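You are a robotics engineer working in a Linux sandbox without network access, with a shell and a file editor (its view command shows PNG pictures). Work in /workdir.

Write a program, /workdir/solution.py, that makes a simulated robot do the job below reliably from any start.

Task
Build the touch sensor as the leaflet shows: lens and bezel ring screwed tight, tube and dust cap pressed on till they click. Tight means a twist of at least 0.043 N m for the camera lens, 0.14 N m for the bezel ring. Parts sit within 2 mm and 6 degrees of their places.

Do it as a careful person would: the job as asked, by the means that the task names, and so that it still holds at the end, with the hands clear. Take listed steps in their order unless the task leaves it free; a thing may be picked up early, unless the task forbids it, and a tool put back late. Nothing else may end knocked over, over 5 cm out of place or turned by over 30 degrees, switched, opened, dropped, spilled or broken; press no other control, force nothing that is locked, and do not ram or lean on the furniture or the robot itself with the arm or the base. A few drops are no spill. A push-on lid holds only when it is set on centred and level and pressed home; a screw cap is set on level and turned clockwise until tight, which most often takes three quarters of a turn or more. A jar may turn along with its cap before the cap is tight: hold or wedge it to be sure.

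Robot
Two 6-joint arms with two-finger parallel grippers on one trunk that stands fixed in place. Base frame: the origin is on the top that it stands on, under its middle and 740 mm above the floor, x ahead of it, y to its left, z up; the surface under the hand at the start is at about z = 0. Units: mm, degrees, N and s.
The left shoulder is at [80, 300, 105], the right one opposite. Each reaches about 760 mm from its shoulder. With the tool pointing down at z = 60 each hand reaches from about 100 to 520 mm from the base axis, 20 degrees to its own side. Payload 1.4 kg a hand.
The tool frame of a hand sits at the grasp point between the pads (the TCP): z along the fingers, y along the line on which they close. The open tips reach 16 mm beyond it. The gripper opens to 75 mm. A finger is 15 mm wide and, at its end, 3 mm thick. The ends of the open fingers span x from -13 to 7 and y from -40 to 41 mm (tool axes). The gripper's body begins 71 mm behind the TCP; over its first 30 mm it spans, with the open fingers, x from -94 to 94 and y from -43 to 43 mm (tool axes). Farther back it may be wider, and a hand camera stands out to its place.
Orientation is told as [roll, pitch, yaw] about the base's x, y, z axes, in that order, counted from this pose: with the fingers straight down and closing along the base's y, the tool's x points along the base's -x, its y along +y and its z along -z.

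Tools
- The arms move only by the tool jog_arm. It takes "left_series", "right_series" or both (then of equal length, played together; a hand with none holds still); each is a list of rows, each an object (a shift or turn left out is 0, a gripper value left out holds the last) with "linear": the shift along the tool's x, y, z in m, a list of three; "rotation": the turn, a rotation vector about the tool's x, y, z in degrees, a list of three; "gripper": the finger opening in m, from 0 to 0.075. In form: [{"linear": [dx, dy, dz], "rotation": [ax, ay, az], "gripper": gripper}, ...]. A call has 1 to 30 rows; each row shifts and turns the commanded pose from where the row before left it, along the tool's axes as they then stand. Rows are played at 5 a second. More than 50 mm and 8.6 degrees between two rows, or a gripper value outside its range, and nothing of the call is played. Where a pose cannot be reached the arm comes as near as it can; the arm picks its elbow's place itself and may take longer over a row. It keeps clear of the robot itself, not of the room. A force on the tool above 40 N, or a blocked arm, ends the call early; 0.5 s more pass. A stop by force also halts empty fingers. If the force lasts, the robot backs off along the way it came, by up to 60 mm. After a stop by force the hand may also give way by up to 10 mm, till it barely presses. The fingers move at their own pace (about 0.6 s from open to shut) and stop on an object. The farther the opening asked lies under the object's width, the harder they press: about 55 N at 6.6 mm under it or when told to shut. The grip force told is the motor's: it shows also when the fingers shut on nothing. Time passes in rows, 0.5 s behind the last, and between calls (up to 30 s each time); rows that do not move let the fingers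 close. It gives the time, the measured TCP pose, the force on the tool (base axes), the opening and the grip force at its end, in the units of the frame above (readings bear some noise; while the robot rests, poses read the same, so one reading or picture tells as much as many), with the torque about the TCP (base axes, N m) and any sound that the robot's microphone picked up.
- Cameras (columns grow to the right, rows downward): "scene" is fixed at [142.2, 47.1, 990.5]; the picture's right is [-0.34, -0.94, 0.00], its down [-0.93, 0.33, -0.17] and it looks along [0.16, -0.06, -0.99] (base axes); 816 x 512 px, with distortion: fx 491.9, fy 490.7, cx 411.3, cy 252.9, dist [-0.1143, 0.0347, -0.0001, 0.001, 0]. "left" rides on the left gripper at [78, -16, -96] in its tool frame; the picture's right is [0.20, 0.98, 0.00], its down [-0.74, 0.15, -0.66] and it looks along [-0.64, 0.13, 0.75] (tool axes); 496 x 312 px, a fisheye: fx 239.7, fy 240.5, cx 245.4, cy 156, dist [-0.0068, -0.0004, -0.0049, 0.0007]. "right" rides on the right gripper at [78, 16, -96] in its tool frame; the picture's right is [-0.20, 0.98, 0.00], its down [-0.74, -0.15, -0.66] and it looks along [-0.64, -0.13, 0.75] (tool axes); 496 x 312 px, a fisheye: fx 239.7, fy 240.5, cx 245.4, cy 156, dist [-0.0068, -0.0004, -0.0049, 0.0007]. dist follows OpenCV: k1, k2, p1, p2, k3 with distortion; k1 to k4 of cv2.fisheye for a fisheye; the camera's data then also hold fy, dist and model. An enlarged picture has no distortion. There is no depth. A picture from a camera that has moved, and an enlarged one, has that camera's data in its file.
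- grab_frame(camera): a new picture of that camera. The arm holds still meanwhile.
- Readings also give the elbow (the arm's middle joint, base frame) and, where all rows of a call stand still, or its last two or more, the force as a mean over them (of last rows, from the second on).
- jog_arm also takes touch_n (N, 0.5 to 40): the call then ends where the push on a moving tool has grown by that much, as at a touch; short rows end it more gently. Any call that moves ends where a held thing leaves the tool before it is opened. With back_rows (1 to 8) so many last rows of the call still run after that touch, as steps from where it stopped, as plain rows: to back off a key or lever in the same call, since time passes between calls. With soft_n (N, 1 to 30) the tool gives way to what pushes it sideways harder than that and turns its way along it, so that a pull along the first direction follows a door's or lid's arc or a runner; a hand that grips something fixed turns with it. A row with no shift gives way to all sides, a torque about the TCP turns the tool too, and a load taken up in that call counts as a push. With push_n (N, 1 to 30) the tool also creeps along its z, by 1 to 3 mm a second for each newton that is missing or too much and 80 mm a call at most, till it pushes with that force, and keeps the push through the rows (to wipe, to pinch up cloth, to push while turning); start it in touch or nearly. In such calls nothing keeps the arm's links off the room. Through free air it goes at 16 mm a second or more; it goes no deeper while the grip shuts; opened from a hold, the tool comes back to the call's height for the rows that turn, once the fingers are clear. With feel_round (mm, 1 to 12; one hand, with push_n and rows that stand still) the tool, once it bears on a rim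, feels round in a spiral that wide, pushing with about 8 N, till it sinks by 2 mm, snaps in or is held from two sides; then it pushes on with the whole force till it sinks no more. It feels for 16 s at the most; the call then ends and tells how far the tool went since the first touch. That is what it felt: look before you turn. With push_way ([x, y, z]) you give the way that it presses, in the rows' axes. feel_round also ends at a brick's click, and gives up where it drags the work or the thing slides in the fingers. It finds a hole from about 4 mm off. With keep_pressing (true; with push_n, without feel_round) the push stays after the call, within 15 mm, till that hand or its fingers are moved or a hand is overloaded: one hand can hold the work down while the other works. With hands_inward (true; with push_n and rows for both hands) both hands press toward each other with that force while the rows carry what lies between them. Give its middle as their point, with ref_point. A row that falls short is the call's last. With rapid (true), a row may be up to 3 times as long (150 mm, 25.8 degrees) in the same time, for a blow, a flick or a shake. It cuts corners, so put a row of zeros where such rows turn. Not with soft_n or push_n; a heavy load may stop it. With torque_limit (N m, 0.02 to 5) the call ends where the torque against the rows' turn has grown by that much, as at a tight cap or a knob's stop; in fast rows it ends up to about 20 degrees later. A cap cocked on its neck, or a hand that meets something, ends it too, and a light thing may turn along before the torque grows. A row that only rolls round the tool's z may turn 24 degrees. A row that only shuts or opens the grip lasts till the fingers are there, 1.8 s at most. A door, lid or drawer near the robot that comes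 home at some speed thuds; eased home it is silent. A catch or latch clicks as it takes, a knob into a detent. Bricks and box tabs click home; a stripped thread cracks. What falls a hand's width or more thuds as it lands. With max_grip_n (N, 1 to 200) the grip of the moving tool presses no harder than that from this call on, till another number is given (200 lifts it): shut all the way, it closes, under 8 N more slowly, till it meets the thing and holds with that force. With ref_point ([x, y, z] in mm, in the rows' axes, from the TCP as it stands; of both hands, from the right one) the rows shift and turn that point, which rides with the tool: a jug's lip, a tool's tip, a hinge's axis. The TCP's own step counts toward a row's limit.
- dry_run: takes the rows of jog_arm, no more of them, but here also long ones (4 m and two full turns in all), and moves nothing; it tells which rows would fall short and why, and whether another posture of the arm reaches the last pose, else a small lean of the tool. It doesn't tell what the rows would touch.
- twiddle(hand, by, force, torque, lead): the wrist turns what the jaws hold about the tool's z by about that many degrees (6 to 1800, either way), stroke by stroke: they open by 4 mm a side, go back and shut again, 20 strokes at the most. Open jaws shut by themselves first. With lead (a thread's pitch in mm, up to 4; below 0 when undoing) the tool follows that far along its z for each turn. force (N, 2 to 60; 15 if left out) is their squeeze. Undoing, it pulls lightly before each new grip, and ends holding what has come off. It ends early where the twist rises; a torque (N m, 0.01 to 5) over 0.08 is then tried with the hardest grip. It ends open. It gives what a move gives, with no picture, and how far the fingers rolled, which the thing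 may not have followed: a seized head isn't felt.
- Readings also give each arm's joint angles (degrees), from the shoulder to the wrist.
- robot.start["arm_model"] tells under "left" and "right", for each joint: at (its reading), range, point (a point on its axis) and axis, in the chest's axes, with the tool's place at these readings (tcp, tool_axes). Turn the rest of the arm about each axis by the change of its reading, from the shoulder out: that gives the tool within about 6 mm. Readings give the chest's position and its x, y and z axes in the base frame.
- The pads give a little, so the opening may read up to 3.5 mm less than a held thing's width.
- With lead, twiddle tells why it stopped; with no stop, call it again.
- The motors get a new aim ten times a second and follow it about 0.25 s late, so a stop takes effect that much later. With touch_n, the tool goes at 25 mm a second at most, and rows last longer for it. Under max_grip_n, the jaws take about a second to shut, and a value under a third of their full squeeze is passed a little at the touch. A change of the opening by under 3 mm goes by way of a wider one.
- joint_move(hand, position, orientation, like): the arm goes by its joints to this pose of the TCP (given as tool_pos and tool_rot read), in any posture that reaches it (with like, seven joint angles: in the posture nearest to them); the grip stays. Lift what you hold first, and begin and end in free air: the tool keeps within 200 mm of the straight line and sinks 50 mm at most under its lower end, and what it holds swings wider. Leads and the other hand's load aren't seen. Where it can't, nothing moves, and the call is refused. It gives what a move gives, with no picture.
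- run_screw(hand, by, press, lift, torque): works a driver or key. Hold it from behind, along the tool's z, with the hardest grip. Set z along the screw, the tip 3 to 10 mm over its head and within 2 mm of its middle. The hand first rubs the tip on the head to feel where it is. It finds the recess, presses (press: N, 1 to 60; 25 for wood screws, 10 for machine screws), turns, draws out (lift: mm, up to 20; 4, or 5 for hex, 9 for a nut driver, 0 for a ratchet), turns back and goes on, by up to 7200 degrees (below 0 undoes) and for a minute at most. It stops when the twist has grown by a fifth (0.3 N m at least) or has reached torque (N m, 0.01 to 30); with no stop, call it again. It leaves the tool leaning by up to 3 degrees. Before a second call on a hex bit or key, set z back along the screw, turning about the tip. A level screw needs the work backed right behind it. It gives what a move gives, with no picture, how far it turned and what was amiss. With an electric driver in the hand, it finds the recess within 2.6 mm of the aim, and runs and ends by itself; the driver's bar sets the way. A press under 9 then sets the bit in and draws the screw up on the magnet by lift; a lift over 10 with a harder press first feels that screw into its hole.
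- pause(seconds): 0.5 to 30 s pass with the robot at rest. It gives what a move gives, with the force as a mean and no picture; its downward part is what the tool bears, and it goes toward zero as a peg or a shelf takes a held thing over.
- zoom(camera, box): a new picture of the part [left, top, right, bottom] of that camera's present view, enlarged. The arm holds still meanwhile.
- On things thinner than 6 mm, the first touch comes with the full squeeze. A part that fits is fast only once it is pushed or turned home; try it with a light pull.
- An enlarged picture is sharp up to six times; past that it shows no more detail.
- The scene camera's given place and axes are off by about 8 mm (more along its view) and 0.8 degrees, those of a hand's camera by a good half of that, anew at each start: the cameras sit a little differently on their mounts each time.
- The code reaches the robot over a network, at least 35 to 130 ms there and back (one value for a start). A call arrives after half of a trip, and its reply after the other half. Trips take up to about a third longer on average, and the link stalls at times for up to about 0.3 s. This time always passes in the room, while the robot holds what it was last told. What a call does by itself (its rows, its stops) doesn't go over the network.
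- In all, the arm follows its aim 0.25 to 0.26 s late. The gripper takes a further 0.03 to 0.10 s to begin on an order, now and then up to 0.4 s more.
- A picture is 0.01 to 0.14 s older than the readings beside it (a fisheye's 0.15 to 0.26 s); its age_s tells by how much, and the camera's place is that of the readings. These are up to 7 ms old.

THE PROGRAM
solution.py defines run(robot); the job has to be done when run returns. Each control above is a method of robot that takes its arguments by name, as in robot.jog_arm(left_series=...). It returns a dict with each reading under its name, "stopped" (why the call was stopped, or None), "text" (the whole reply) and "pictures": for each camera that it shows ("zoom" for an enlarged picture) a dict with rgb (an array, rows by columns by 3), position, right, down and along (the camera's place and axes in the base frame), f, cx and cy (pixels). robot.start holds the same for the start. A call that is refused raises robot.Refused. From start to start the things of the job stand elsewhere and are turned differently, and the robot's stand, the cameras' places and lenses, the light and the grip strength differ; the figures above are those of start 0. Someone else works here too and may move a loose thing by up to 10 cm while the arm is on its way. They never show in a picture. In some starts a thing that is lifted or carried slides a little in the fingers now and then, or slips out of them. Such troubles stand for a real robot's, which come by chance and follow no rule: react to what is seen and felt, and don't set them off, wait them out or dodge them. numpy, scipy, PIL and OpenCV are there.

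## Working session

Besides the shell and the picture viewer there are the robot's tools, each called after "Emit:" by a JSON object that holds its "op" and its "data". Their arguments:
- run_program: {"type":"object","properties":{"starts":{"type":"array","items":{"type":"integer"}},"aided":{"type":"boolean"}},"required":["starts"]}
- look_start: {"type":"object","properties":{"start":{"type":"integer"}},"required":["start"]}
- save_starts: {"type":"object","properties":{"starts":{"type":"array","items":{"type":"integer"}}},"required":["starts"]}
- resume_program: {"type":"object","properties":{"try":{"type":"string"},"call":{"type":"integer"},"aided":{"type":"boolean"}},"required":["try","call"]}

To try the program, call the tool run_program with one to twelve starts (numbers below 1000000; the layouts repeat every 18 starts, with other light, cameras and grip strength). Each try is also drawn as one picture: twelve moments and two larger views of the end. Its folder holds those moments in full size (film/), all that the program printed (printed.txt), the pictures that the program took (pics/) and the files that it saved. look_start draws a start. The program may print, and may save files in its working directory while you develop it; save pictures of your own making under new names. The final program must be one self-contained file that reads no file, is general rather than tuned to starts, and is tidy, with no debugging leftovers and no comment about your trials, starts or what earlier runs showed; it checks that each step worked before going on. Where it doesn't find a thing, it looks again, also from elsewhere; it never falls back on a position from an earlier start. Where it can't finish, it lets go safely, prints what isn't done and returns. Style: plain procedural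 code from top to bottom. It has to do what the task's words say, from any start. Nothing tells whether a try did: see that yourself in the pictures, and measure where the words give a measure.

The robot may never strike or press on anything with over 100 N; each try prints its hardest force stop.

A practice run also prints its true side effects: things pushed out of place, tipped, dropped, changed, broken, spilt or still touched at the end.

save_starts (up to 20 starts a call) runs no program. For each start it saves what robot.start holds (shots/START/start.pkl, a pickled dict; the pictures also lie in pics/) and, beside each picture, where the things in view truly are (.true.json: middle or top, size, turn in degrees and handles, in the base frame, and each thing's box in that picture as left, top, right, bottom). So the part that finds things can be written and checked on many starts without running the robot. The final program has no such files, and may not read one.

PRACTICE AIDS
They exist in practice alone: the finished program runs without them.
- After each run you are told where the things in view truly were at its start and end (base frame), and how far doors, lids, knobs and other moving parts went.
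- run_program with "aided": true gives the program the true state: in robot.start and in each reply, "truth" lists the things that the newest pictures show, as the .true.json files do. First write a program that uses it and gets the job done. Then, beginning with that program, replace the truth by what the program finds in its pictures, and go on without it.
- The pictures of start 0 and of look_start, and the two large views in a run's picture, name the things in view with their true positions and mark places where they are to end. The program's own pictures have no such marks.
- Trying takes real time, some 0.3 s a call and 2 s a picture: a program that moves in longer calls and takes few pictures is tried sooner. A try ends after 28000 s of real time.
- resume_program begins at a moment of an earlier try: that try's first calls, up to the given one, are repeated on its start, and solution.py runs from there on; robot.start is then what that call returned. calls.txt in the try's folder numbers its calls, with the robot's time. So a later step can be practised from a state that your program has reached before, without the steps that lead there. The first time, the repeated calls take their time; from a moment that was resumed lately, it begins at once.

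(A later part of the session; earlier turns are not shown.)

```bash
cd /workdir; cat src/e_find.py src/f_look.py
```

```text
# ---------------------------------------------------------------- spotting things in a wide picture

CELL = 2.0
TABLE = np.stack(np.meshgrid(np.arange(-220, 620, CELL), np.arange(-680, 680, CELL), indexing='ij'), -1)
# Seen from above: the height of a thing's face, its rim's radius, its colour and the band of radii that shows it.
FACES = dict(foot=(12, None, 'grey', 30, 39), board=(4, None, 'green', 7, 16), lens=(16, 10, 'stark', 0, 10),
             tube=(48, 23.5, 'dim', 0, 20), ring=(13, 24.5, 'white', 17, 23), disc=(13, 18, 'pale', 0, 15),
             dome=(14, None, 'red', 0, 12), bezel=(30, None, 'blue', 19, 27), cap=(21, 28, 'yellow', 0, 25))
# The further colours that a thing may show when it has fallen over.
FLANKS = dict(board=['dark'], tube=['stark', 'grey'], dome=['dark'])


def wide_pixels(picture, pose, points):
    """Where points appear in a picture that is not enlarged."""
    local = (points - pose[:3, 3]) @ pose[:3, :3]
    aside = np.linalg.norm(local[..., :2], axis=-1, keepdims=True) + 1e-9
    angle, (k1, k2) = np.arctan2(aside, local[..., 2:]), picture['dist'][:2]
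    spread = angle if picture['model'] == 'fisheye' else np.tan(np.minimum(angle, 1.2))
    spread = spread * (1 + k1 * spread ** 2 + k2 * spread ** 4)
    return local[..., :2] / aside * spread * (picture['f'], picture['fy']) + (picture['cx'], picture['cy'])


def table_pixels(picture, pose, height):
    points = np.dstack([TABLE, np.full(TABLE.shape[:2], height)])
    return wide_pixels(picture, pose, points).astype(np.float32)


def from_above(image, pixels):
    return cv2.remap(image, pixels, None, cv2.INTER_LINEAR, borderMode=cv2.BORDER_REPLICATE)


def within(image, pixels):
    return (pixels.min(-1) > 0) & (pixels[..., 0] < image.shape[1] - 1) & (pixels[..., 1] < image.shape[0] - 1)


def rising(value, low, high):
    return np.clip((value - low) / (high - low), 0, 1)


def tints(rgb):
    """Lightness, warmth and greenness, as logarithms."""
    red, green, blue = np.moveaxis(np.log(rgb.astype(np.float32) + 10), -1, 0)
    return np.stack([(red + green + blue) / 3, red - blue, green - (red + blue) / 2], -1)


def colour_shares(picture, pose):
    """How far each pixel has each of the colours, taking the mat as the measure of the light."""
    tint, pixels = tints(cv2.GaussianBlur(picture['rgb'], (0, 0), 0.7)), table_pixels(picture, pose, 0)
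    near = np.linalg.norm(TABLE - pose[:2, 3], axis=-1) < 2 * pose[2, 3]
    seen = within(tint, pixels) & near
    table = from_above(tint, pixels)[seen] if seen.any() else tint.reshape(-1, 3)
    mat = np.median(table[np.abs(table[:, 1] - np.percentile(table[:, 1], 12)) < 0.06], axis=0)
    light, warm, green = np.moveaxis(tint - mat, -1, 0)
    plain = rising(np.abs(green), 0.2, 0.12) * rising(warm, 0.65, 0.5)
    is_mat = rising(np.abs(warm), 0.14, 0.08) * rising(np.abs(green), 0.1, 0.06) * rising(light, -0.9, -0.7)
    weight = cv2.blur(is_mat, (51, 51))
    light = light - cv2.blur(is_mat * light, (51, 51)) / (weight + 0.02)
    return dict(mat=is_mat * rising(np.abs(light), 0.45, 0.25),
                grey=plain * rising(warm, 0.08, 0.16) * rising(light, 0.4, 0.25),
                white=plain * rising(light, 0.15, 0.35), stark=plain * rising(np.abs(light), 0.05, 0.3),
                dark=plain * rising(light, -0.6, -1), dim=plain * rising(light, 0.05, -0.1) * rising(warm, -0.3, -0.2),
                pale=plain * rising(warm, 0.02, 0.09) * rising(light, -0.03, 0.06),
                green=rising(green, 0.05, 0.17) * rising(warm, 0.9, 0.6),
                yellow=rising(green, 0.1, 0.25) * rising(warm, 0.6, 0.9),
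                red=rising(green, -0.22, -0.32) * rising(warm, 0.6, 0.9), blue=rising(warm, -0.15, -0.35))


def band_mean(image, inner, outer, weight=lambda angle: 1):
    steps = np.arange(-int(outer / CELL) - 1, int(outer / CELL) + 2) * CELL
    x, y = np.meshgrid(steps, steps)
    band = rising(np.hypot(x, y) - inner, -CELL, 0) * rising(outer - np.hypot(x, y), -CELL, 0)
    return cv2.filter2D(image, -1, band * weight(np.arctan2(y, x)) / band.sum())


def rim_share(rgb, radius):
    """How far a circle round each cell runs along edges."""
    field = edge_field(rgb, 0.8)
    field *= 1 / (field[..., :1] + field[..., 2:] + 0.03 ** 2)
    across = (lambda a: np.cos(2 * a), lambda a: np.sin(2 * a))
    return np.maximum(0, band_mean(field[..., 0] - field[..., 2], radius - 0.5, radius + 0.5, across[0])
                      + band_mean(field[..., 1].copy(), radius - 0.5, radius + 0.5, across[1]))


def likely_places(picture, pose, colours, name, count, fell_at=None):
    """The best few places for a thing, by its colour, its rim and the mat round it, each after its merit.

    fell_at: the spot near which the thing may lie any way up.
    """
    height, rim, colour, inner, outer = FACES[name]
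    shown, ground = colours[colour], colours['mat']
    if fell_at is not None:
        height, rim, inner, outer = HEIGHT[name] / 2, None, 0, 0.8 * RADIUS[name]
        shown = np.max([colours['dark'] if name == 'lens' else shown]
                       + [colours[flank] for flank in FLANKS.get(name, ())], axis=0)
        ground = np.maximum(ground, 0.8 * colours['grey'])
    pixels = table_pixels(picture, pose, height)
    merit = band_mean(from_above(shown, pixels), inner, outer) * within(picture['rgb'], pixels)
    merit *= 0.15 + band_mean(from_above(ground, pixels), RADIUS[name] + 6, RADIUS[name] + 16) ** 2
    if rim:
        merit *= 0.2 + rim_share(from_above(picture['rgb'], pixels), rim)
    if fell_at is not None:
        merit /= 1 + (np.linalg.norm(TABLE - fell_at[:2], axis=-1) / 200) ** 2
        for other in set(bot.places) - {name, 'foot'}:
            merit[np.linalg.norm(TABLE - bot.places[other][:2, 3], axis=-1) < RADIUS[other] + 4] = 0
    places = []
    for _ in range(count):
        cell = np.unravel_index(merit.argmax(), merit.shape)
        places.append((merit[cell], upright((*TABLE[cell], 0))))
        merit[np.linalg.norm(TABLE - TABLE[cell], axis=-1) < RADIUS[name] + 10] = 0
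    return places


# ---------------------------------------------------------------- looking closely

AGREES = 0.35
LEVEL = 10      # a thing that tilts more has fallen over or leans on something
ERROR_DOUBT = np.array([1, 2, 2, 2.5, 2.5, 2.5, 3, 3, 3, 1, 1, 1, 0.7, 0.7, 20, 20, 2])


def enlarge(camera, pose, middle, radius):
    """An enlarged picture of what lies within radius of a point."""
    lens = bot.robot.start['pictures'][camera]
    height, width = lens['rgb'].shape[:2]
    u, v = np.clip(wide_pixels(lens, pose, middle), 20, (width - 20, height - 20))
    half = max(26 if camera in HANDS else 50, lens['f'] * np.arctan(radius / np.linalg.norm(middle - pose[:3, 3])))
    box = [max(0, u - half), max(0, v - half), min(width, u + half), min(height, v + half)]
    return ask('zoom', camera=camera, box=[int(side) for side in box])['pictures']['zoom']


def hand_view(arm, middle, radius):
    """A close view by a hand's camera, with the arm's joints and the tool's pose as they were then."""
    tool = tool_pose(arm)
    view = make_view(enlarge(arm.hand, tool @ arm.mount, middle, radius), tool @ arm.mount)
    view.q, view.tool, view.screens = joints(arm), tool, [(dict(fingers=grip_width(arm)), tool)]
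    return view


def view_of(arm, name, pose, span):
    height = height_of(name)
    return hand_view(arm, carry(pose, (0, 0, 0.45 * height)), 1.05 * RADIUS[name] + 0.15 * height + span)


def find_mount(arm):
    """Measures where the camera sits relative to the fingertips."""
    shifts = []
    for opening in (50, 62, 75):
        set_fingers(arm, opening)
        view = hand_view(arm, tool_pose(arm)[:3, 3], opening / 2 + 22)
        view.pose = arm.mount
        shape = finger_edges(opening, view.pose[:3, 3])
        found = [refine([view], shape, start, frame(), [6, 6, 6, 0.2, 0.2, 0.2])
                 for _, start in best_few(rough_places(view, shape, frame(), 12, 12), 6)]
        shifts.append(gap_between(frame(), max(found, key=lambda pair: pair[1], default=(frame(), 0))[0]))
    arm.mount = inverse(nudged(frame(), np.median(shifts, axis=0))) @ arm.mount
    trace('mount', np.array(shifts)[:, :3].ravel())


def learn_errors(arm):
    """Finds the arm's errors that best put each sighted thing level on the table and in one place.

    An anchor is the place of a thing as the scene camera saw it, or None.
    """
    count, size = len(ERROR_DOUBT), len(ERROR_DOUBT) + 3 * len(arm.anchors)
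    places = {}
    for round_ in range(4):
        normal = np.diag(np.r_[1 / ERROR_DOUBT ** 2, np.full(size - count, 1e-9)])
        right = np.r_[-arm.errors / ERROR_DOUBT ** 2, np.zeros(size - count)]
        for q, in_tool, index, doubt in arm.sightings:
            tool, rates = true_chain(arm, q)
            pose, slot = tool @ in_tool, count + 3 * index
            place = places.setdefault(index, np.r_[pose[:2, 3], heading(pose[:3, 0])])
            rates = np.hstack([rates, np.kron(np.eye(2), tool[:3, :3]), rates @ bending(q), np.eye(6, 3),
                               np.zeros((6, size - count))])
            rates = rates_at(rates, pose[:3, 3] - tool[:3, 3])
            rates[[0, 1, 5], [slot, slot + 1, slot + 2]] = -1
            miss = np.r_[place[:2] - pose[:2, 3], -pose[2, 3], np.degrees(np.cross(pose[:3, 2], (0, 0, 1))[:2]),
                         wrap(place[2] - heading(pose[:3, 0]))]
            trust = 1 / doubt ** 2 / (1 + (round_ > 0) * np.sum((miss / doubt) ** 2) / 16)
            normal += rates.T @ (rates * trust[:, None])
            right += rates.T @ (miss * trust)
        for index, anchor in enumerate(arm.anchors):
            if anchor is not None and index in places:
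                slots, miss = [count + 3 * index, count + 3 * index + 1], anchor - places[index][:2]
                trust = 1 / (25 + (round_ > 0) * miss @ miss / 4)
                normal[slots, slots] += trust
                right[slots] += trust * miss
        step = np.linalg.solve(normal, right)
        arm.errors = arm.errors + step[:count]
        for index in places:
            places[index] = places[index] + step[count + 3 * index:][:3]
    for other in bot.arms:
        if other is arm or not other.sightings:
            other.errors[14:16] = arm.errors[14:16]
            other.base = other.points[0] + other.errors[14:]


def take_note(arm, name, view, pose):
    """Keeps a hand's sight of a thing, learns from it where the thing stands on the table, and gives its pose."""
    in_tool = inverse(view.tool) @ pose
    if abs(pose[2, 3]) < (9 if len(arm.sightings) > 2 else 35) and tilt_of(pose) < LEVEL + 4 * (not arm.sightings):
        tilt = 0.4 if name == 'foot' else 1.2
        doubt = np.array([1, 1, 1.5, tilt, tilt, tilt if name in MARKS else 1e3])
        arm.sightings.append((view.q, in_tool, len(arm.anchors) - 1, doubt))
        learn_errors(arm)
    bot.places[name] = true_chain(arm, view.q)[0] @ in_tool
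    return bot.places[name]


def marked_way_round(view, name, pose):
    """The pose, or the pose turned half round, whichever has the yellow mark in its place."""
    votes = []
    for side in (1, -1):
        spot = carry(pose, np.multiply(MARKS[name], (side, side, 1)))
        sight = view.pose[:3, 3] - spot
        ray = spot + RAY_STEPS[1:, None] * sight / np.linalg.norm(sight)
        hidden = any(inside(shape, carry(inverse(place), ray), 0).any()
                     for shape, place in [(shape_of(name), pose)] + view.screens)
        patch = spot + np.array([(x, y, 0) for x in (-1.5, 0, 1.5) for y in (-1.5, 0, 1.5)])
        _, warm, green = tints(sample(view.rgb, project(view, patch))).T
        yellow = np.percentile(rising(warm, 0.3, 0.6) * rising(green, 0, 0.1), 70)
        votes.append(yellow if hidden else 2 * yellow - 0.5)
    trace('mark', name, np.array(votes))
    return pose if votes[0] >= votes[1] - 0.1 else pose @ upright((0, 0, 0), 180)


def recognise(view, name, near, span, depth, swing, yaw_doubt, least=AGREES):
    """The pose of a thing that is thought to be near a pose, or None where the view does not show it there."""
    step = 4 if name == 'foot' else 10
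    yaws = np.arange(-(yaw_doubt // step), yaw_doubt // step + 1) * step if name in MARKS else (0,)
    guesses = [near @ upright((0, 0, 0), yaw) for yaw in yaws]
    pose, agreement = fit([view], shape_of(name), guesses, span, depth, swing, view.screens, 3 + len(yaws) // 8)
    trace('recognise', name, span, gap_between(near, pose), agreement, keep=(view, shape_of(name), pose))
    if agreement < least:
        return None
    return marked_way_round(view, name, pose) if name in MARKS and tilt_of(pose) < LEVEL else pose


def jiggled(view, name, pose, angle):
    """The likeliest place of a thing that may be turned from a pose by about this angle round each axis."""
    middle = frame(middle_of(name, pose))
    poses = [middle @ frame(axes=turn(angle * (np.array(steps) - 1))) @ inverse(middle) @ pose
             for steps in np.ndindex(3, 3, 3)]
    return best_few([place for other in poses
                     for place in rough_places(view, SHAPES[name], other, 2, 4, view.screens)], 1)


def recognise_fallen(view, name, spot):
    """The pose of a thing that may lie any way up near a spot, or None. In doubt it is taken to stand upright."""
    guesses, found = lying_poses(name, spot), []
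    for tilt in range(0, 181, 30):
        starts = [best for guess in guesses if abs(tilt_of(guess) - tilt) < 1
                  for best in best_few(rough_places(view, SHAPES[name], guess, 11, 0, view.screens), 1)]
        for angle, count in ((10, 3), (5, 2)):
            starts = [best for _, pose in best_few(starts, count) for best in jiggled(view, name, pose, angle)]
        for _, start in starts:
            pose, agreement = refine([view], SHAPES[name], start, start, [10] * 6, view.screens)
            found.append((agreement + 0.03 * (tilt_of(pose) < LEVEL), pose))
    agreement, pose = max(found, key=lambda pair: pair[0], default=(0, frame()))
    trace('fallen', name, spot, [f'{tilt_of(p):.0f}:{a:.2f}' for a, p in found], keep=(view, SHAPES[name], pose))
    if agreement < AGREES + 0.03:
        return None
    if name not in MARKS:
        return pose @ upright((0, 0, 0), heading(pose[2]))
    return marked_way_round(view, name, pose) if tilt_of(pose) < LEVEL else pose


def look_again(arm, name, span):
    """Measures a thing's pose afresh where it was just seen."""
    view = view_of(arm, name, bot.places[name], span)
    view.screens += held_screen(arm, view)
    pose = recognise(view, name, bot.places[name], span, span, 2, 0)
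    if pose is None:
        raise Trouble(f'the {name} is no longer where it was seen')
    return take_note(arm, name, view, pose)


def held_screen(arm, view):
    return [(SHAPES[arm.holding], view.tool @ arm.held)] if arm.holding else []


def places_to_try(arm, name):
    """Where a hand's camera may find a thing, with the doubt of its yaw: first as last known, then by its looks."""
    believed = bot.places.get(name)
    if believed is not None:
        yield believed, 10
    picture, camera = ask('grab_frame', camera=arm.hand)['pictures'][arm.hand], tool_pose(arm) @ arm.mount
    for merit, place in likely_places(picture, camera, colour_shares(picture, camera), name, 5):
        trace('candidate', name, place[:2, 3], merit)
        if merit > 0.08 and apart(place[:3, 3], camera[:3, 3]) < 300:
            yield place @ upright((0, 0, 0), 0 if believed is None else heading(believed[:3, 0])), 90


def locate_fallen(arm, name):
    """Looks for a thing that may have fallen, on the table and then on the build. Gives its pose, or None."""
    believed, foot = middle_of(name, bot.places.get(name, tool_pose(arm))), bot.places.get('foot')
    picture, camera = ask('grab_frame', camera=arm.hand)['pictures'][arm.hand], tool_pose(arm) @ arm.mount
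    places = likely_places(picture, camera, colour_shares(picture, camera), name, 5, believed)
    spots = [place[:3, 3] for merit, place in places if merit > 0.06 and apart(place[:3, 3], believed) < 110]
    if foot is not None and apart(foot[:3, 3], believed) < 45:
        spots.insert(0, carry(foot, (0, 0, ENTRY[name] - 2)))
    for spot in spots[:4]:
        view = view_of(arm, name, frame(spot), 16)
        pose = recognise_fallen(view, name, spot)
        if pose is not None:
            arm.anchors.append(None)
            bot.fallen, bot.places[name], bot.scene_places[name] = None, pose, None
            return pose
    bot.ruled_out.append(believed)
    return None


def locate(arm, name):
    """Looks for a thing with a hand's camera. Gives its pose, or None."""
    if name == bot.fallen:
        return locate_fallen(arm, name)
    for place, yaw_doubt in places_to_try(arm, name):
        view = view_of(arm, name, place, 16)
        view.screens += held_screen(arm, view)
        pose = recognise(view, name, place, 14, 20, 3, yaw_doubt)
        if pose is not None:
            anchor = bot.scene_places.get(name)
            if anchor is not None and apart(anchor, pose[:3, 3]) > (30 if arm.sightings else 60):
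                anchor = bot.scene_places[name] = None
            arm.anchors.append(anchor)
            return take_note(arm, name, view, pose)
    return None
```

```bash
cd /workdir; cat src/g_travel.py src/h_handle.py
```

```text
# ---------------------------------------------------------------- the map of the table, and ways over it

PLAN = TABLE[::2, ::2]
TALL, LOW = 80, 28      # the heights taken for large and for small things that are not known


def distances(point):
    return np.linalg.norm(PLAN - point[:2], axis=-1)


def footprint(name, pose, margin=0):
    if name != 'foot':
        return distances(pose[:3, 3]) < RADIUS[name] + margin
    local = (PLAN - pose[:2, 3]) @ turn([0, 0, heading(pose[:3, 0])])[:2, :2]
    return np.all(np.abs(local) < (52 + margin, 42 + margin), axis=-1)


def height_map(without=None):
    """How high things stand on the table. Whatever has not been seen to be bare mat counts as an obstacle."""
    bare = cv2.morphologyEx(cv2.medianBlur(bot.mat.astype(np.uint8), 3), cv2.MORPH_OPEN, np.ones((4, 4)))
    _, blobs, sizes, _ = cv2.connectedComponentsWithStats(1 - bare)
    small = sizes[blobs, cv2.CC_STAT_AREA] < (70 / (2 * CELL)) ** 2
    robot = (distances(np.zeros(2)) < 75) | np.any([distances(arm.base) < 135 for arm in bot.arms], axis=0)
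    heights = np.where(small | robot, LOW, TALL) * (1.0 - bare)
    for name, pose in bot.places.items():
        if name == 'foot' != without:
            heights = np.maximum(heights, 12 * footprint(name, pose))
            heights = np.maximum(heights, height_of(name) * (distances(pose[:3, 3]) < 29))
        elif name != without:
            heights = np.maximum(heights, (pose[2, 3] + HEIGHT[name]) * footprint(name, pose))
    return heights


def stance(arm, pose):
    """A tool pose as its distance and direction from the arm's base, its height, its twist and its tilt."""
    azimuth, yaw = heading(pose[:3, 3] - arm.base), heading(pose[:3, 1]) - 90
    tilt = turn_vector(turn([0, 0, -yaw]) @ pose[:3, :3] @ DOWN)
    return np.r_[apart(pose[:3, 3], arm.base), azimuth, pose[2, 3], wrap(yaw - azimuth), tilt]


def pose_at(arm, distance, azimuth, height, twist=0, *tilt):
    return frame((*(arm.base + distance * along(azimuth))[:2], height),
                 turn([0, 0, azimuth + twist]) @ turn(tilt or (0, 0, 0)) @ DOWN)


def hand_points(opening):
    """Points on the fingers, the gripper's body and its camera, in the tool's frame."""
    fingers = [(x, side * (opening / 2 + y), 16 - back) for back in (0, 10, 20, 32, 46, 61) for side in (1, -1)
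               for x in (5, -0.46 * back, -5.5 - 0.92 * back) for y in (0, max(3 + 0.2 * back, 0.45 * back - 5))]
    body = [(x, y, -71) for x in (-94, -70, -40, 0, 40, 70, 94) for y in (-43, -21, 0, 21, 43)]
    return np.array(fingers + body + [(78, 0, -75), (100, 0, -96)])


def safe_heights(arm, poses):
    """The heights of the TCP at which the hand in these poses, with what it holds, clears the things round it."""
    points, floor, gap = hand_points(grip_width(arm)), 52, 20
    if arm.holding:
        points = np.vstack([points, carry(arm.held, hull(arm.holding))])
        floor, gap = 22, 30 if arm.holding == 'foot' else 16
    heights = cv2.dilate(height_map(), cv2.getStructuringElement(cv2.MORPH_ELLIPSE, (19, 19)))
    places = np.array([carry(pose, points) - (0, 0, pose[2, 3]) for pose in poses])
    cells = np.clip(np.int_((places[..., :2] - PLAN[0, 0]) / (2 * CELL) + 0.5), 0, np.subtract(heights.shape, 1))
    return (np.maximum(heights[cells[..., 0], cells[..., 1]], floor) + gap - places[..., 2]).max(1)


def paced(stances):
    """The line through these stances in steps of one row, starting and ending gently."""
    steps = np.abs(np.diff(stances, axis=0))
    yaw_steps = np.abs(np.diff(stances[:, 1] + stances[:, 3]))
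    rows = np.max([np.hypot(steps[:, 0], np.radians(steps[:, 1]) * stances[1:, 0]) / 36, steps[:, 2] / 26,
                   steps[:, 3:].max(1) / 8, yaw_steps / 7.5], axis=0)
    rows = np.r_[0, np.cumsum(rows + 1e-6)]
    if rows[-1] < 0.05:
        return []
    moments = eased(int(1.5 * rows[-1]) + 1) * rows[-1]
    return list(np.array([np.interp(moments, rows, column) for column in stances.T]).T)


def route(arm, goal, then=()):
    """Joint angles that lead up, over the things on the table and down to goal, or None where there is no way.

    then: tool poses that must be in reach from there on.
    """
    start, end = stance(arm, tool_pose(arm)), stance(arm, goal)
    shares = np.linspace(0, 1, 25)
    for middle in (260, 200, 150, 330):
        way = start + shares[:, None] * (end - start)
        way[:, 0] += (middle - way[:, 0]) * min(1, abs(end[1] - start[1]) / 70) * np.sin(np.pi * shares)
        poses = np.array([pose_at(arm, *step) for step in way])
        gone = np.r_[0, np.cumsum(np.linalg.norm(np.diff(poses[:, :2, 3], axis=0), axis=1))]
        needed = np.maximum(safe_heights(arm, poses), min(start[2], end[2]))
        needed[[0, -1]] = np.maximum(needed[[0, -1]], (start[2], end[2]))
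        way[:, 2] = (needed - np.abs(gone[:, None] - gone)).max(1)
        steps = paced(np.array([start, way[0]])) + paced(way) + paced(np.array([way[-1], end])) + [end]
        try:
            path = postures(arm, [pose_at(arm, *step) for step in steps] + list(then))
        except Trouble:
            continue
        if passable(arm, path):
            return path[:len(steps)]
        if abs(end[1] - start[1]) < 15:
            break
    return None


def travel(arm, goal, path=None):
    """Takes a hand to a pose, with the other one out of its way."""
    make_way_for(arm)
    regain_step(arm)
    path = path or route(arm, goal)
    if path is None:
        raise Trouble('there is no way to a pose')
    arm.parked = False
    follow(arm, with_lead(arm, path), rest=2)
    regain_step(arm)


def park(arm, azimuth=70):
    """Swings an arm out to its own side."""
    regain_step(arm)
    for twist in (0, 60, -60):
        path = route(arm, pose_at(arm, 240, azimuth * arm.side, 130, twist))
        if path:
            follow(arm, with_lead(arm, path), rest=1)
            arm.parked = True
            return


def make_way_for(working=None):
    for arm in bot.arms:
        if arm is not working and not arm.parked:
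            park(arm)


# ---------------------------------------------------------------- searching

def scan_scene(picture, names):
    """Adds a picture of the scene camera to the map, and notes the places of those things that it shows."""
    camera = camera_pose(picture)
    colours, pixels = colour_shares(picture, camera), table_pixels(picture, camera, 0)
    bot.mat |= (from_above(colours['mat'], pixels) * within(picture['rgb'], pixels) > 0.6)[::2, ::2]
    for name in names:
        for merit, place in likely_places(picture, camera, colours, name, 4):
            taken = any(apart(place[:3, 3], pose[:3, 3]) < 15 for other, pose in bot.places.items() if other != 'foot')
            trace('scene', name, place[:2, 3], merit, taken)
            if merit < 0.1 or taken:
                continue
            close = enlarge('scene', camera, carry(place, (0, 0, 10)), 90)
            view = make_view(close, camera_pose(close))
            pose = recognise(view, name, place, 12, 0, 0.5, 90, AGREES - 0.12 * min(merit, 1))
            if pose is not None:
                sight = pose[:3, 3] - camera[:3, 3]
                spot, yaw = pose[:3, 3] - sight * pose[2, 3] / sight[2], heading(pose[:3, 0])
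                bot.places[name], bot.scene_places[name] = upright(spot, yaw), spot[:2]
                for height in (0, HEIGHT[name] / 2, HEIGHT[name]):
                    bot.mat |= footprint(name, upright(spot - sight * height / sight[2], yaw), 7)
                break
        if name == bot.fallen and name not in bot.places:
            places = [place for merit, place in likely_places(picture, camera, colours, name, 5, bot.lost_at)
                      if merit > 0.08 and all(apart(place[:3, 3], spot) > 20 for spot in bot.ruled_out)]
            trace('scene fallen', name, [place[:2, 3] for place in places])
            if places:
                bot.places[name], bot.scene_places[name] = places[0], None
            else:
                bot.ruled_out = []


def missing(names):
    return [name for name in names if name not in bot.places]


def search(names):
    """Finds things with the scene camera, with the arms in one place and another, and at last with the hands."""
    for azimuth in (70, 5):
        if missing(names):
            for arm in bot.arms:
                if azimuth != 70 or not arm.parked:
                    park(arm, azimuth)
                    arm.parked &= azimuth == 70
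            scan_scene(ask('grab_frame', camera='scene')['pictures']['scene'], missing(names))
    for arm in bot.arms:
        for azimuth, twist in ((55, -70), (0, -70), (0, 0), (-50, 0), (-50, -70), (20, 70)):
            goal = pose_at(arm, 215, azimuth * arm.side, 125, twist * arm.side)
            if missing(names) and route(arm, goal):
                travel(arm, goal)
                for name in missing(names):
                    locate(arm, name)
    if missing(names):
        raise Trouble('not found: ' + ', '.join(missing(names)))


# ---------------------------------------------------------------- picking up and putting down

MOST_LEAN = 42      # any more, and the gripper's body would meet the table
GENTLY = dict(board=20, lens=20)    # the squeeze for the delicate parts


def reach_at(height):
    """How far from its base an arm can hold its fingers straight down, with the TCP at this height."""
    return 468 - 0.25 * height - 0.005 * height ** 2


def hover_height(name):
    """The height of a part's underside as it comes over the build."""
    return max([HEIGHT['foot']] + [SEAT[part] + HEIGHT[part] for part in ORDER[:ORDER.index(name)]]) + 16


def can_build(arm, name, spots, margin=0):
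    """At which of these places of the foot an arm can put a part on."""
    distance = np.linalg.norm(spots[..., :2] - arm.base[:2], axis=-1)
    return ((distance > 180 + margin) & (distance < reach_at(hover_height(name) + TIPS[name] + 4) - margin)
            & (np.linalg.norm(spots[..., :2], axis=-1) > 120 + margin))


def hand_yaw(pose, yaw):
    """The yaw of a hand that stands over a thing, turned from it by yaw about the thing's own axis."""
    return heading(pose[:3, :3] @ along(yaw + 90)) - 90


def twist_at(arm, pose, yaw=0.0):
    return wrap(hand_yaw(pose, yaw) - heading(pose[:3, 3] - arm.base))


def opening_for(width):
    return min(75, width + 22)


def obstacles_near(name, spot):
    heights = height_map(name)
    near = (heights > 0) & (distances(spot) < 170)
    return np.c_[PLAN[near], heights[near]].astype(np.float32)


def crowding(tool, width, obstacles):
    """A cost for how near the open hand comes to obstacles."""
    offsets = carry(tool, hand_points(opening_for(width))).astype(np.float32)[:, None] - obstacles
    offsets[..., 2] = np.maximum(offsets[..., 2], 0)
    shortfall = np.maximum(0, 18 - np.sqrt((offsets ** 2).sum(-1).min(1, initial=1e4))) ** 2
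    return shortfall.max() / 30 + shortfall.mean() / 8


def new_grasp(name, arm, yaw, lean):
    """A way to take a thing: the hand is turned from it by yaw, and leans about the line on which it closes."""
    tilt, width, tips = tilt_of(bot.places[name]), WIDTH[name], TIPS[name]
    if name == 'board' and tilt > 50:
        width, tips = 36.5 if yaw % 180 else 20, -3
    for part in ('tube', 'bezel'):
        if name == 'foot' and part in bot.done:
            width, tips = WIDTH[part], SEAT[part] + TIPS[part]
    return SimpleNamespace(name=name, arm=arm, yaw=yaw, lean=lean, width=width, tips=tips, level=tilt < LEVEL,
                           twist=twist_at(arm, bot.places[name], yaw))


def grasp_pose(grasp, over=None):
    """The tool round the thing, or with its fingertips so far over the thing's top."""
    pose = bot.places[grasp.name]
    pads = upright(carry(pose, (0, 0, grasp.tips + 4)), hand_yaw(pose, grasp.yaw))
    tool = pads @ frame(axes=turn([0, -grasp.lean, 0]) @ DOWN) @ frame((0, 0, -12 if grasp.level else -9))
    heights, lowest = carry(pose, hull(grasp.name))[:, 2], carry(tool, hand_points(grasp.width))[:, 2].min()
    return raised(tool, max(0, heights.min() + 2.5 - lowest) if over is None else heights.max() + over - lowest)


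def goes_straight_on(grasp):
    """Whether a part in this grasp can be put on the foot without changing hands or grasps."""
    if grasp.name == 'foot' or not grasp.level or abs(grasp.lean) > 12:
        return False
    foot = bot.places['foot']
    fits = grasp.name != 'board' or (grasp.yaw % 180 == 0 and abs(twist_at(grasp.arm, foot, grasp.yaw)) < 110)
    return fits and can_build(grasp.arm, grasp.name, foot[:3, 3])


def grasp_cost(grasp, obstacles):
    arm, pose, tool = grasp.arm, bot.places[grasp.name], grasp_pose(grasp)
    distance, skew = apart(pose[:3, 3], arm.base), tilt_of(inverse(pose) @ tool @ frame(axes=DOWN))
    cost = (crowding(tool, grasp.width, obstacles) + skew / (8 if grasp.level else 12) + 0.6 * (grasp.twist / 90) ** 2
            + max(0, distance - 400) / 40 + distance / 500 + 0.3 * arm.parked)
    if grasp.name != 'foot':
        cost += 6 * (not goes_straight_on(grasp)) + apart(bot.places['foot'][:3, 3], arm.base) / 200
    return cost + 4 * sum(tried.arm is arm and abs(tried.twist - grasp.twist) < 20 and tried.lean == grasp.lean
                          for tried in bot.failed_grasps)


def grasps(name, arms):
    """All ways to take a thing, the best first. One that has fallen over is taken so that it can be set upright."""
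    pose, options = bot.places[name], []
    for arm in arms:
        if LEVEL < tilt_of(pose) < 180 - LEVEL:
            yaws = (0, 180) if abs(pose[2, 1]) < abs(pose[2, 0]) else (90, 270)
        else:
            yaws = (0, 90, 180, 270) if name == 'board' else np.arange(-176, 177, 16) - twist_at(arm, pose)
        leans = np.arange(-24, 25, 12) if tilt_of(pose) < LEVEL else np.linspace(-MOST_LEAN, MOST_LEAN, 7)
        options += [new_grasp(name, arm, yaw, lean) for yaw in yaws for lean in leans
                    if apart(pose[:3, 3], arm.base) < 620 and abs(twist_at(arm, pose, yaw)) < 115]
    obstacles = obstacles_near(name, pose[:3, 3])
    return sorted(options, key=lambda grasp: grasp_cost(grasp, obstacles))


def go_over(name, arms):
    """Brings an open hand over a thing, ready for the best grasp that it can get to."""
    for grasp in grasps(name, arms):
        arm, tool = grasp.arm, grasp_pose(grasp)
        if not in_reach(arm, frame(8 * along(heading(tool[:3, 3] - arm.base))) @ raised(tool, 5)):
            continue
        make_way_for(arm)
        if grip_width(arm) < 70:
            set_fingers(arm, 75)
        above = grasp_pose(grasp, over=45)
        above[2, 3] = max(above[2, 3], safe_heights(arm, [tool])[0])
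        path = route(arm, above, [raised(tool, 25), tool])
        trace('grasp', name, arm.hand, 'cost', grasp_cost(grasp, obstacles_near(name, tool[:3, 3])), 'twist', grasp.twist, 'lean', grasp.lean, path is not None)
        if path:
            travel(arm, above, path)
            return grasp
    raise Trouble(f'no hand can get to the {name}')


def note_held(arm, tool, pose):
    """Keeps where a thing sits in the fingers. A round one is counted as having the hand's yaw."""
    arm.held = inverse(tool) @ pose
    if arm.holding not in MARKS:
        arm.held = arm.held @ upright((0, 0, 0), heading(arm.held[1, :3]) - 90)


def measure_held(arm, screens=()):
    name, shape = arm.holding, shape_of(arm.holding)
    view = hand_view(arm, (tool_pose(arm) @ arm.held)[:3, 3], RADIUS[name] + 18 + 0.3 * HEIGHT[name])
    for span in (4, 12):
        pose, agreement = fit([view], shape, [view.tool @ arm.held], span, span, span, view.screens + list(screens))
        trace('held', name, gap_between(view.tool @ arm.held, pose), agreement, keep=(view, shape, pose))
        if agreement > AGREES:
            note_held(arm, view.tool, pose)
            return view
    raise Trouble(f'the {name} does not sit well in the fingers')


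def get_set_over(name, arms):
    """Follows a thing with a hand till the hand stands over it, ready for a grasp."""
    for _ in range(5):
        believed, grasp = bot.places[name], go_over(name, arms)
        pose = locate(grasp.arm, name)
        if pose is None:
            del bot.places[name]
            raise Trouble(f'the {name} is not where it was')
        step = gap_between(tool_pose(grasp.arm), grasp_pose(grasp))
        if (np.hypot(*step[:2]) < 18 and abs(step[5]) < 15 and pose[:3, 2] @ believed[:3, 2] > 0.95
                and grasp.level == (tilt_of(pose) < LEVEL)):
            return grasp
    raise Trouble(f'the hand does not get over the {name}')


def pick_up(name, arms):
    """Takes a thing and gives the grasp."""
    grasp = get_set_over(name, arms)
    arm = grasp.arm
    bot.failed_grasps.append(grasp)
    if opening_for(grasp.width) < 75:
        set_fingers(arm, opening_for(grasp.width))
    glide(arm, grasp_pose(grasp, over=10))
    look_again(arm, name, 8)
    glide(arm, raised(grasp_pose(grasp), 2), pace=10)
    pose = look_again(arm, name, 5)
    settle(arm, grasp_pose(grasp), (0, 0, 14), 1.0, vertical=1.3, angular=1.2, tries=6)
    if np.linalg.norm(gap_between(tool_pose(arm), grasp_pose(grasp))[:3]) > 5:
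        raise Trouble(f'the fingers do not get round the {name}')
    set_fingers(arm, 0, GENTLY.get(name, 200))
    trace('closed', name, grip_width(arm))
    if not grips(arm, grasp.width):
        raise Trouble(f'the fingers missed the {name}')
    arm.holding, arm.width = name, grasp.width
    note_held(arm, tool_pose(arm), pose)
    bot.failed_grasps.pop()
    bot.scene_places[name] = None
    del bot.places[name]
    glide(arm, raised(tool_pose(arm), 32 if name == 'foot' else 20))
    measure_held(arm)
    return grasp


def let_go(arm):
    """Opens the fingers and lifts them clear of the thing. Gives the thing's pose."""
    relax(arm, 2)
    tool, name, arm.holding = tool_pose(arm), arm.holding, None
    set_fingers(arm, opening_for(arm.width), squeeze=200)
    rise = carry(tool @ arm.held, hull(name))[:, 2].max() + 14 - carry(tool, (0, 0, 16))[2]
    glide(arm, raised(tool_pose(arm), rise), pace=10)
    return tool @ arm.held


def set_down_pose(arm):
    """The tool's pose, closing along y, that stands the held thing on the origin as upright as the hand can lean."""
    tool = upright((0, 0, 0), 90 - heading(inverse(arm.held)[:3, 1])) @ inverse(arm.held)
    lean = np.degrees(np.arctan2(tool[0, 2], -tool[2, 2]))
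    tool = frame(axes=turn([0, lean - np.clip(lean, -MOST_LEAN, MOST_LEAN), 0])) @ tool
    lowest = min(carry(tool @ arm.held, hull(arm.holding))[:, 2].min(), carry(tool, hand_points(arm.width))[:, 2].min())
    return frame(-np.r_[middle_of(arm.holding, tool @ arm.held)[:2], lowest]) @ tool


def put_down(arm, spot, taker=None):
    """Stands the held thing on the table, turned so that it is easy to take again."""
    name, options, over_origin = arm.holding, [], set_down_pose(arm)
    obstacles, tilt = obstacles_near(name, spot), tilt_of(over_origin @ arm.held)
    for twist in range(-105, 106, 15):
        tool = upright((*spot[:2], 0), heading(spot[:2] - arm.base[:2]) + twist) @ over_origin
        cost = crowding(tool, arm.width, obstacles) + (abs(abs(twist) - 90) / 20 if tilt > 15 else abs(twist) / 100)
        if name == 'board' and taker and tilt < 50:
            places = tool @ arm.held, bot.places['foot']
            twists = np.abs([[twist_at(taker, place, yaw) for place in places] for yaw in (0, 180)])
            cost += (twists.sum(1) / 100 + np.maximum(0, twists.max(1) - 90) / 2).min()
        options.append((-cost, tool))
    for _, tool in best_few(options, len(options)):
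        above = raised(tool, 35 if name == 'foot' else 22)
        path = in_reach(arm, raised(tool, 10)) and route(arm, above, [tool])
        if path:
            travel(arm, above, path)
            for depth in (4, 9, 14):
                glide(arm, raised(tool, -depth), pace=6)
                trace('put down', name, tool_pose(arm)[2, 3] - tool[2, 3], 'tilt', tilt, 'twist', stance(arm, tool)[3])
                if tool_pose(arm)[2, 3] > tool[2, 3] - depth + 3:
                    break
            if tilt_of(tool @ frame(axes=DOWN)) > 30:
                bot.fallen, bot.lost_at, bot.ruled_out = name, spot, []
            pose = let_go(arm)
            bot.places[name] = upright((*middle_of(name, pose)[:2], 0), heading(pose[:3, 0]))
            return
    raise Trouble(f'the {name} cannot be put down')


def room_map(without):
    """For each place on the table, how far it is to the nearest obstacle."""
    return cv2.distanceTransform((height_map(without) == 0).astype(np.uint8), cv2.DIST_L2, 5) * 2 * CELL


def awkwardness(arm):
    distance = distances(arm.base)
    return np.maximum(0, distance - 370) / 12 + np.maximum(0, 220 - distance) / 8 + 1e3 * (distance > 440)


def set_aside(arm):
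    """Puts the held thing on a free spot, where the arm that is nearest to the foot can take it."""
    name, foot = arm.holding, bot.places.get('foot')
    taker = None if foot is None else min(bot.arms, key=lambda other: apart(foot[:3, 3], other.base))
    leaning = tilt_of(arm.held @ frame(axes=DOWN)) > 30
    room, wanted = room_map(name), 130 if leaning else RADIUS[name] + 45
    cost = (np.maximum(0, wanted - room) / 4 + 1e4 * (room < RADIUS[name] + 6) + awkwardness(arm)
            + awkwardness(arm if leaning else taker or arm) + distances(tool_pose(arm)[:3, 3]) / 150)
    trace('set aside', name, PLAN[np.unravel_index(cost.argmin(), cost.shape)], cost.min())
    put_down(arm, PLAN[np.unravel_index(cost.argmin(), cost.shape)], taker)


def handovers(spots, margin):
    """The number of parts that would have to change hands, with the foot at these places."""
    count = 0
    for name in ORDER[len(bot.done):]:
        builders = [can_build(arm, name, spots, margin) for arm in bot.arms]
        takers = [name not in bot.places or apart(bot.places[name][:3, 3], arm.base) < 455 for arm in bot.arms]
        direct = (builders[0] & takers[0]) | (builders[1] & takers[1])
        count = count + np.where(direct, 0, np.where(builders[0] | builders[1], 1, 20))
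    return count


def better_foot_spot():
    """A place for the foot that is worth moving it to, and the arm to move it; or None."""
    here = bot.places['foot'][:3, 3]
    arm, room = min(bot.arms, key=lambda other: apart(here, other.base)), room_map('foot')
    cost = (handovers(PLAN, 22) + 3 + distances(here) / 150 + np.maximum(0, 84 - room) / 8
            + 1e3 * (room < 66) + awkwardness(arm))
    best = np.unravel_index(cost.argmin(), cost.shape)
    trace('foot spot', here[:2], handovers(here, 0), PLAN[best], cost[best], room[best])
    return (PLAN[best], arm) if cost[best] < handovers(here, 0) else None


def bring_foot_in_reach():
    move = better_foot_spot()
    if move:
        spot, arm = move
        pick_up('foot', [arm])
        put_down(arm, spot)
```

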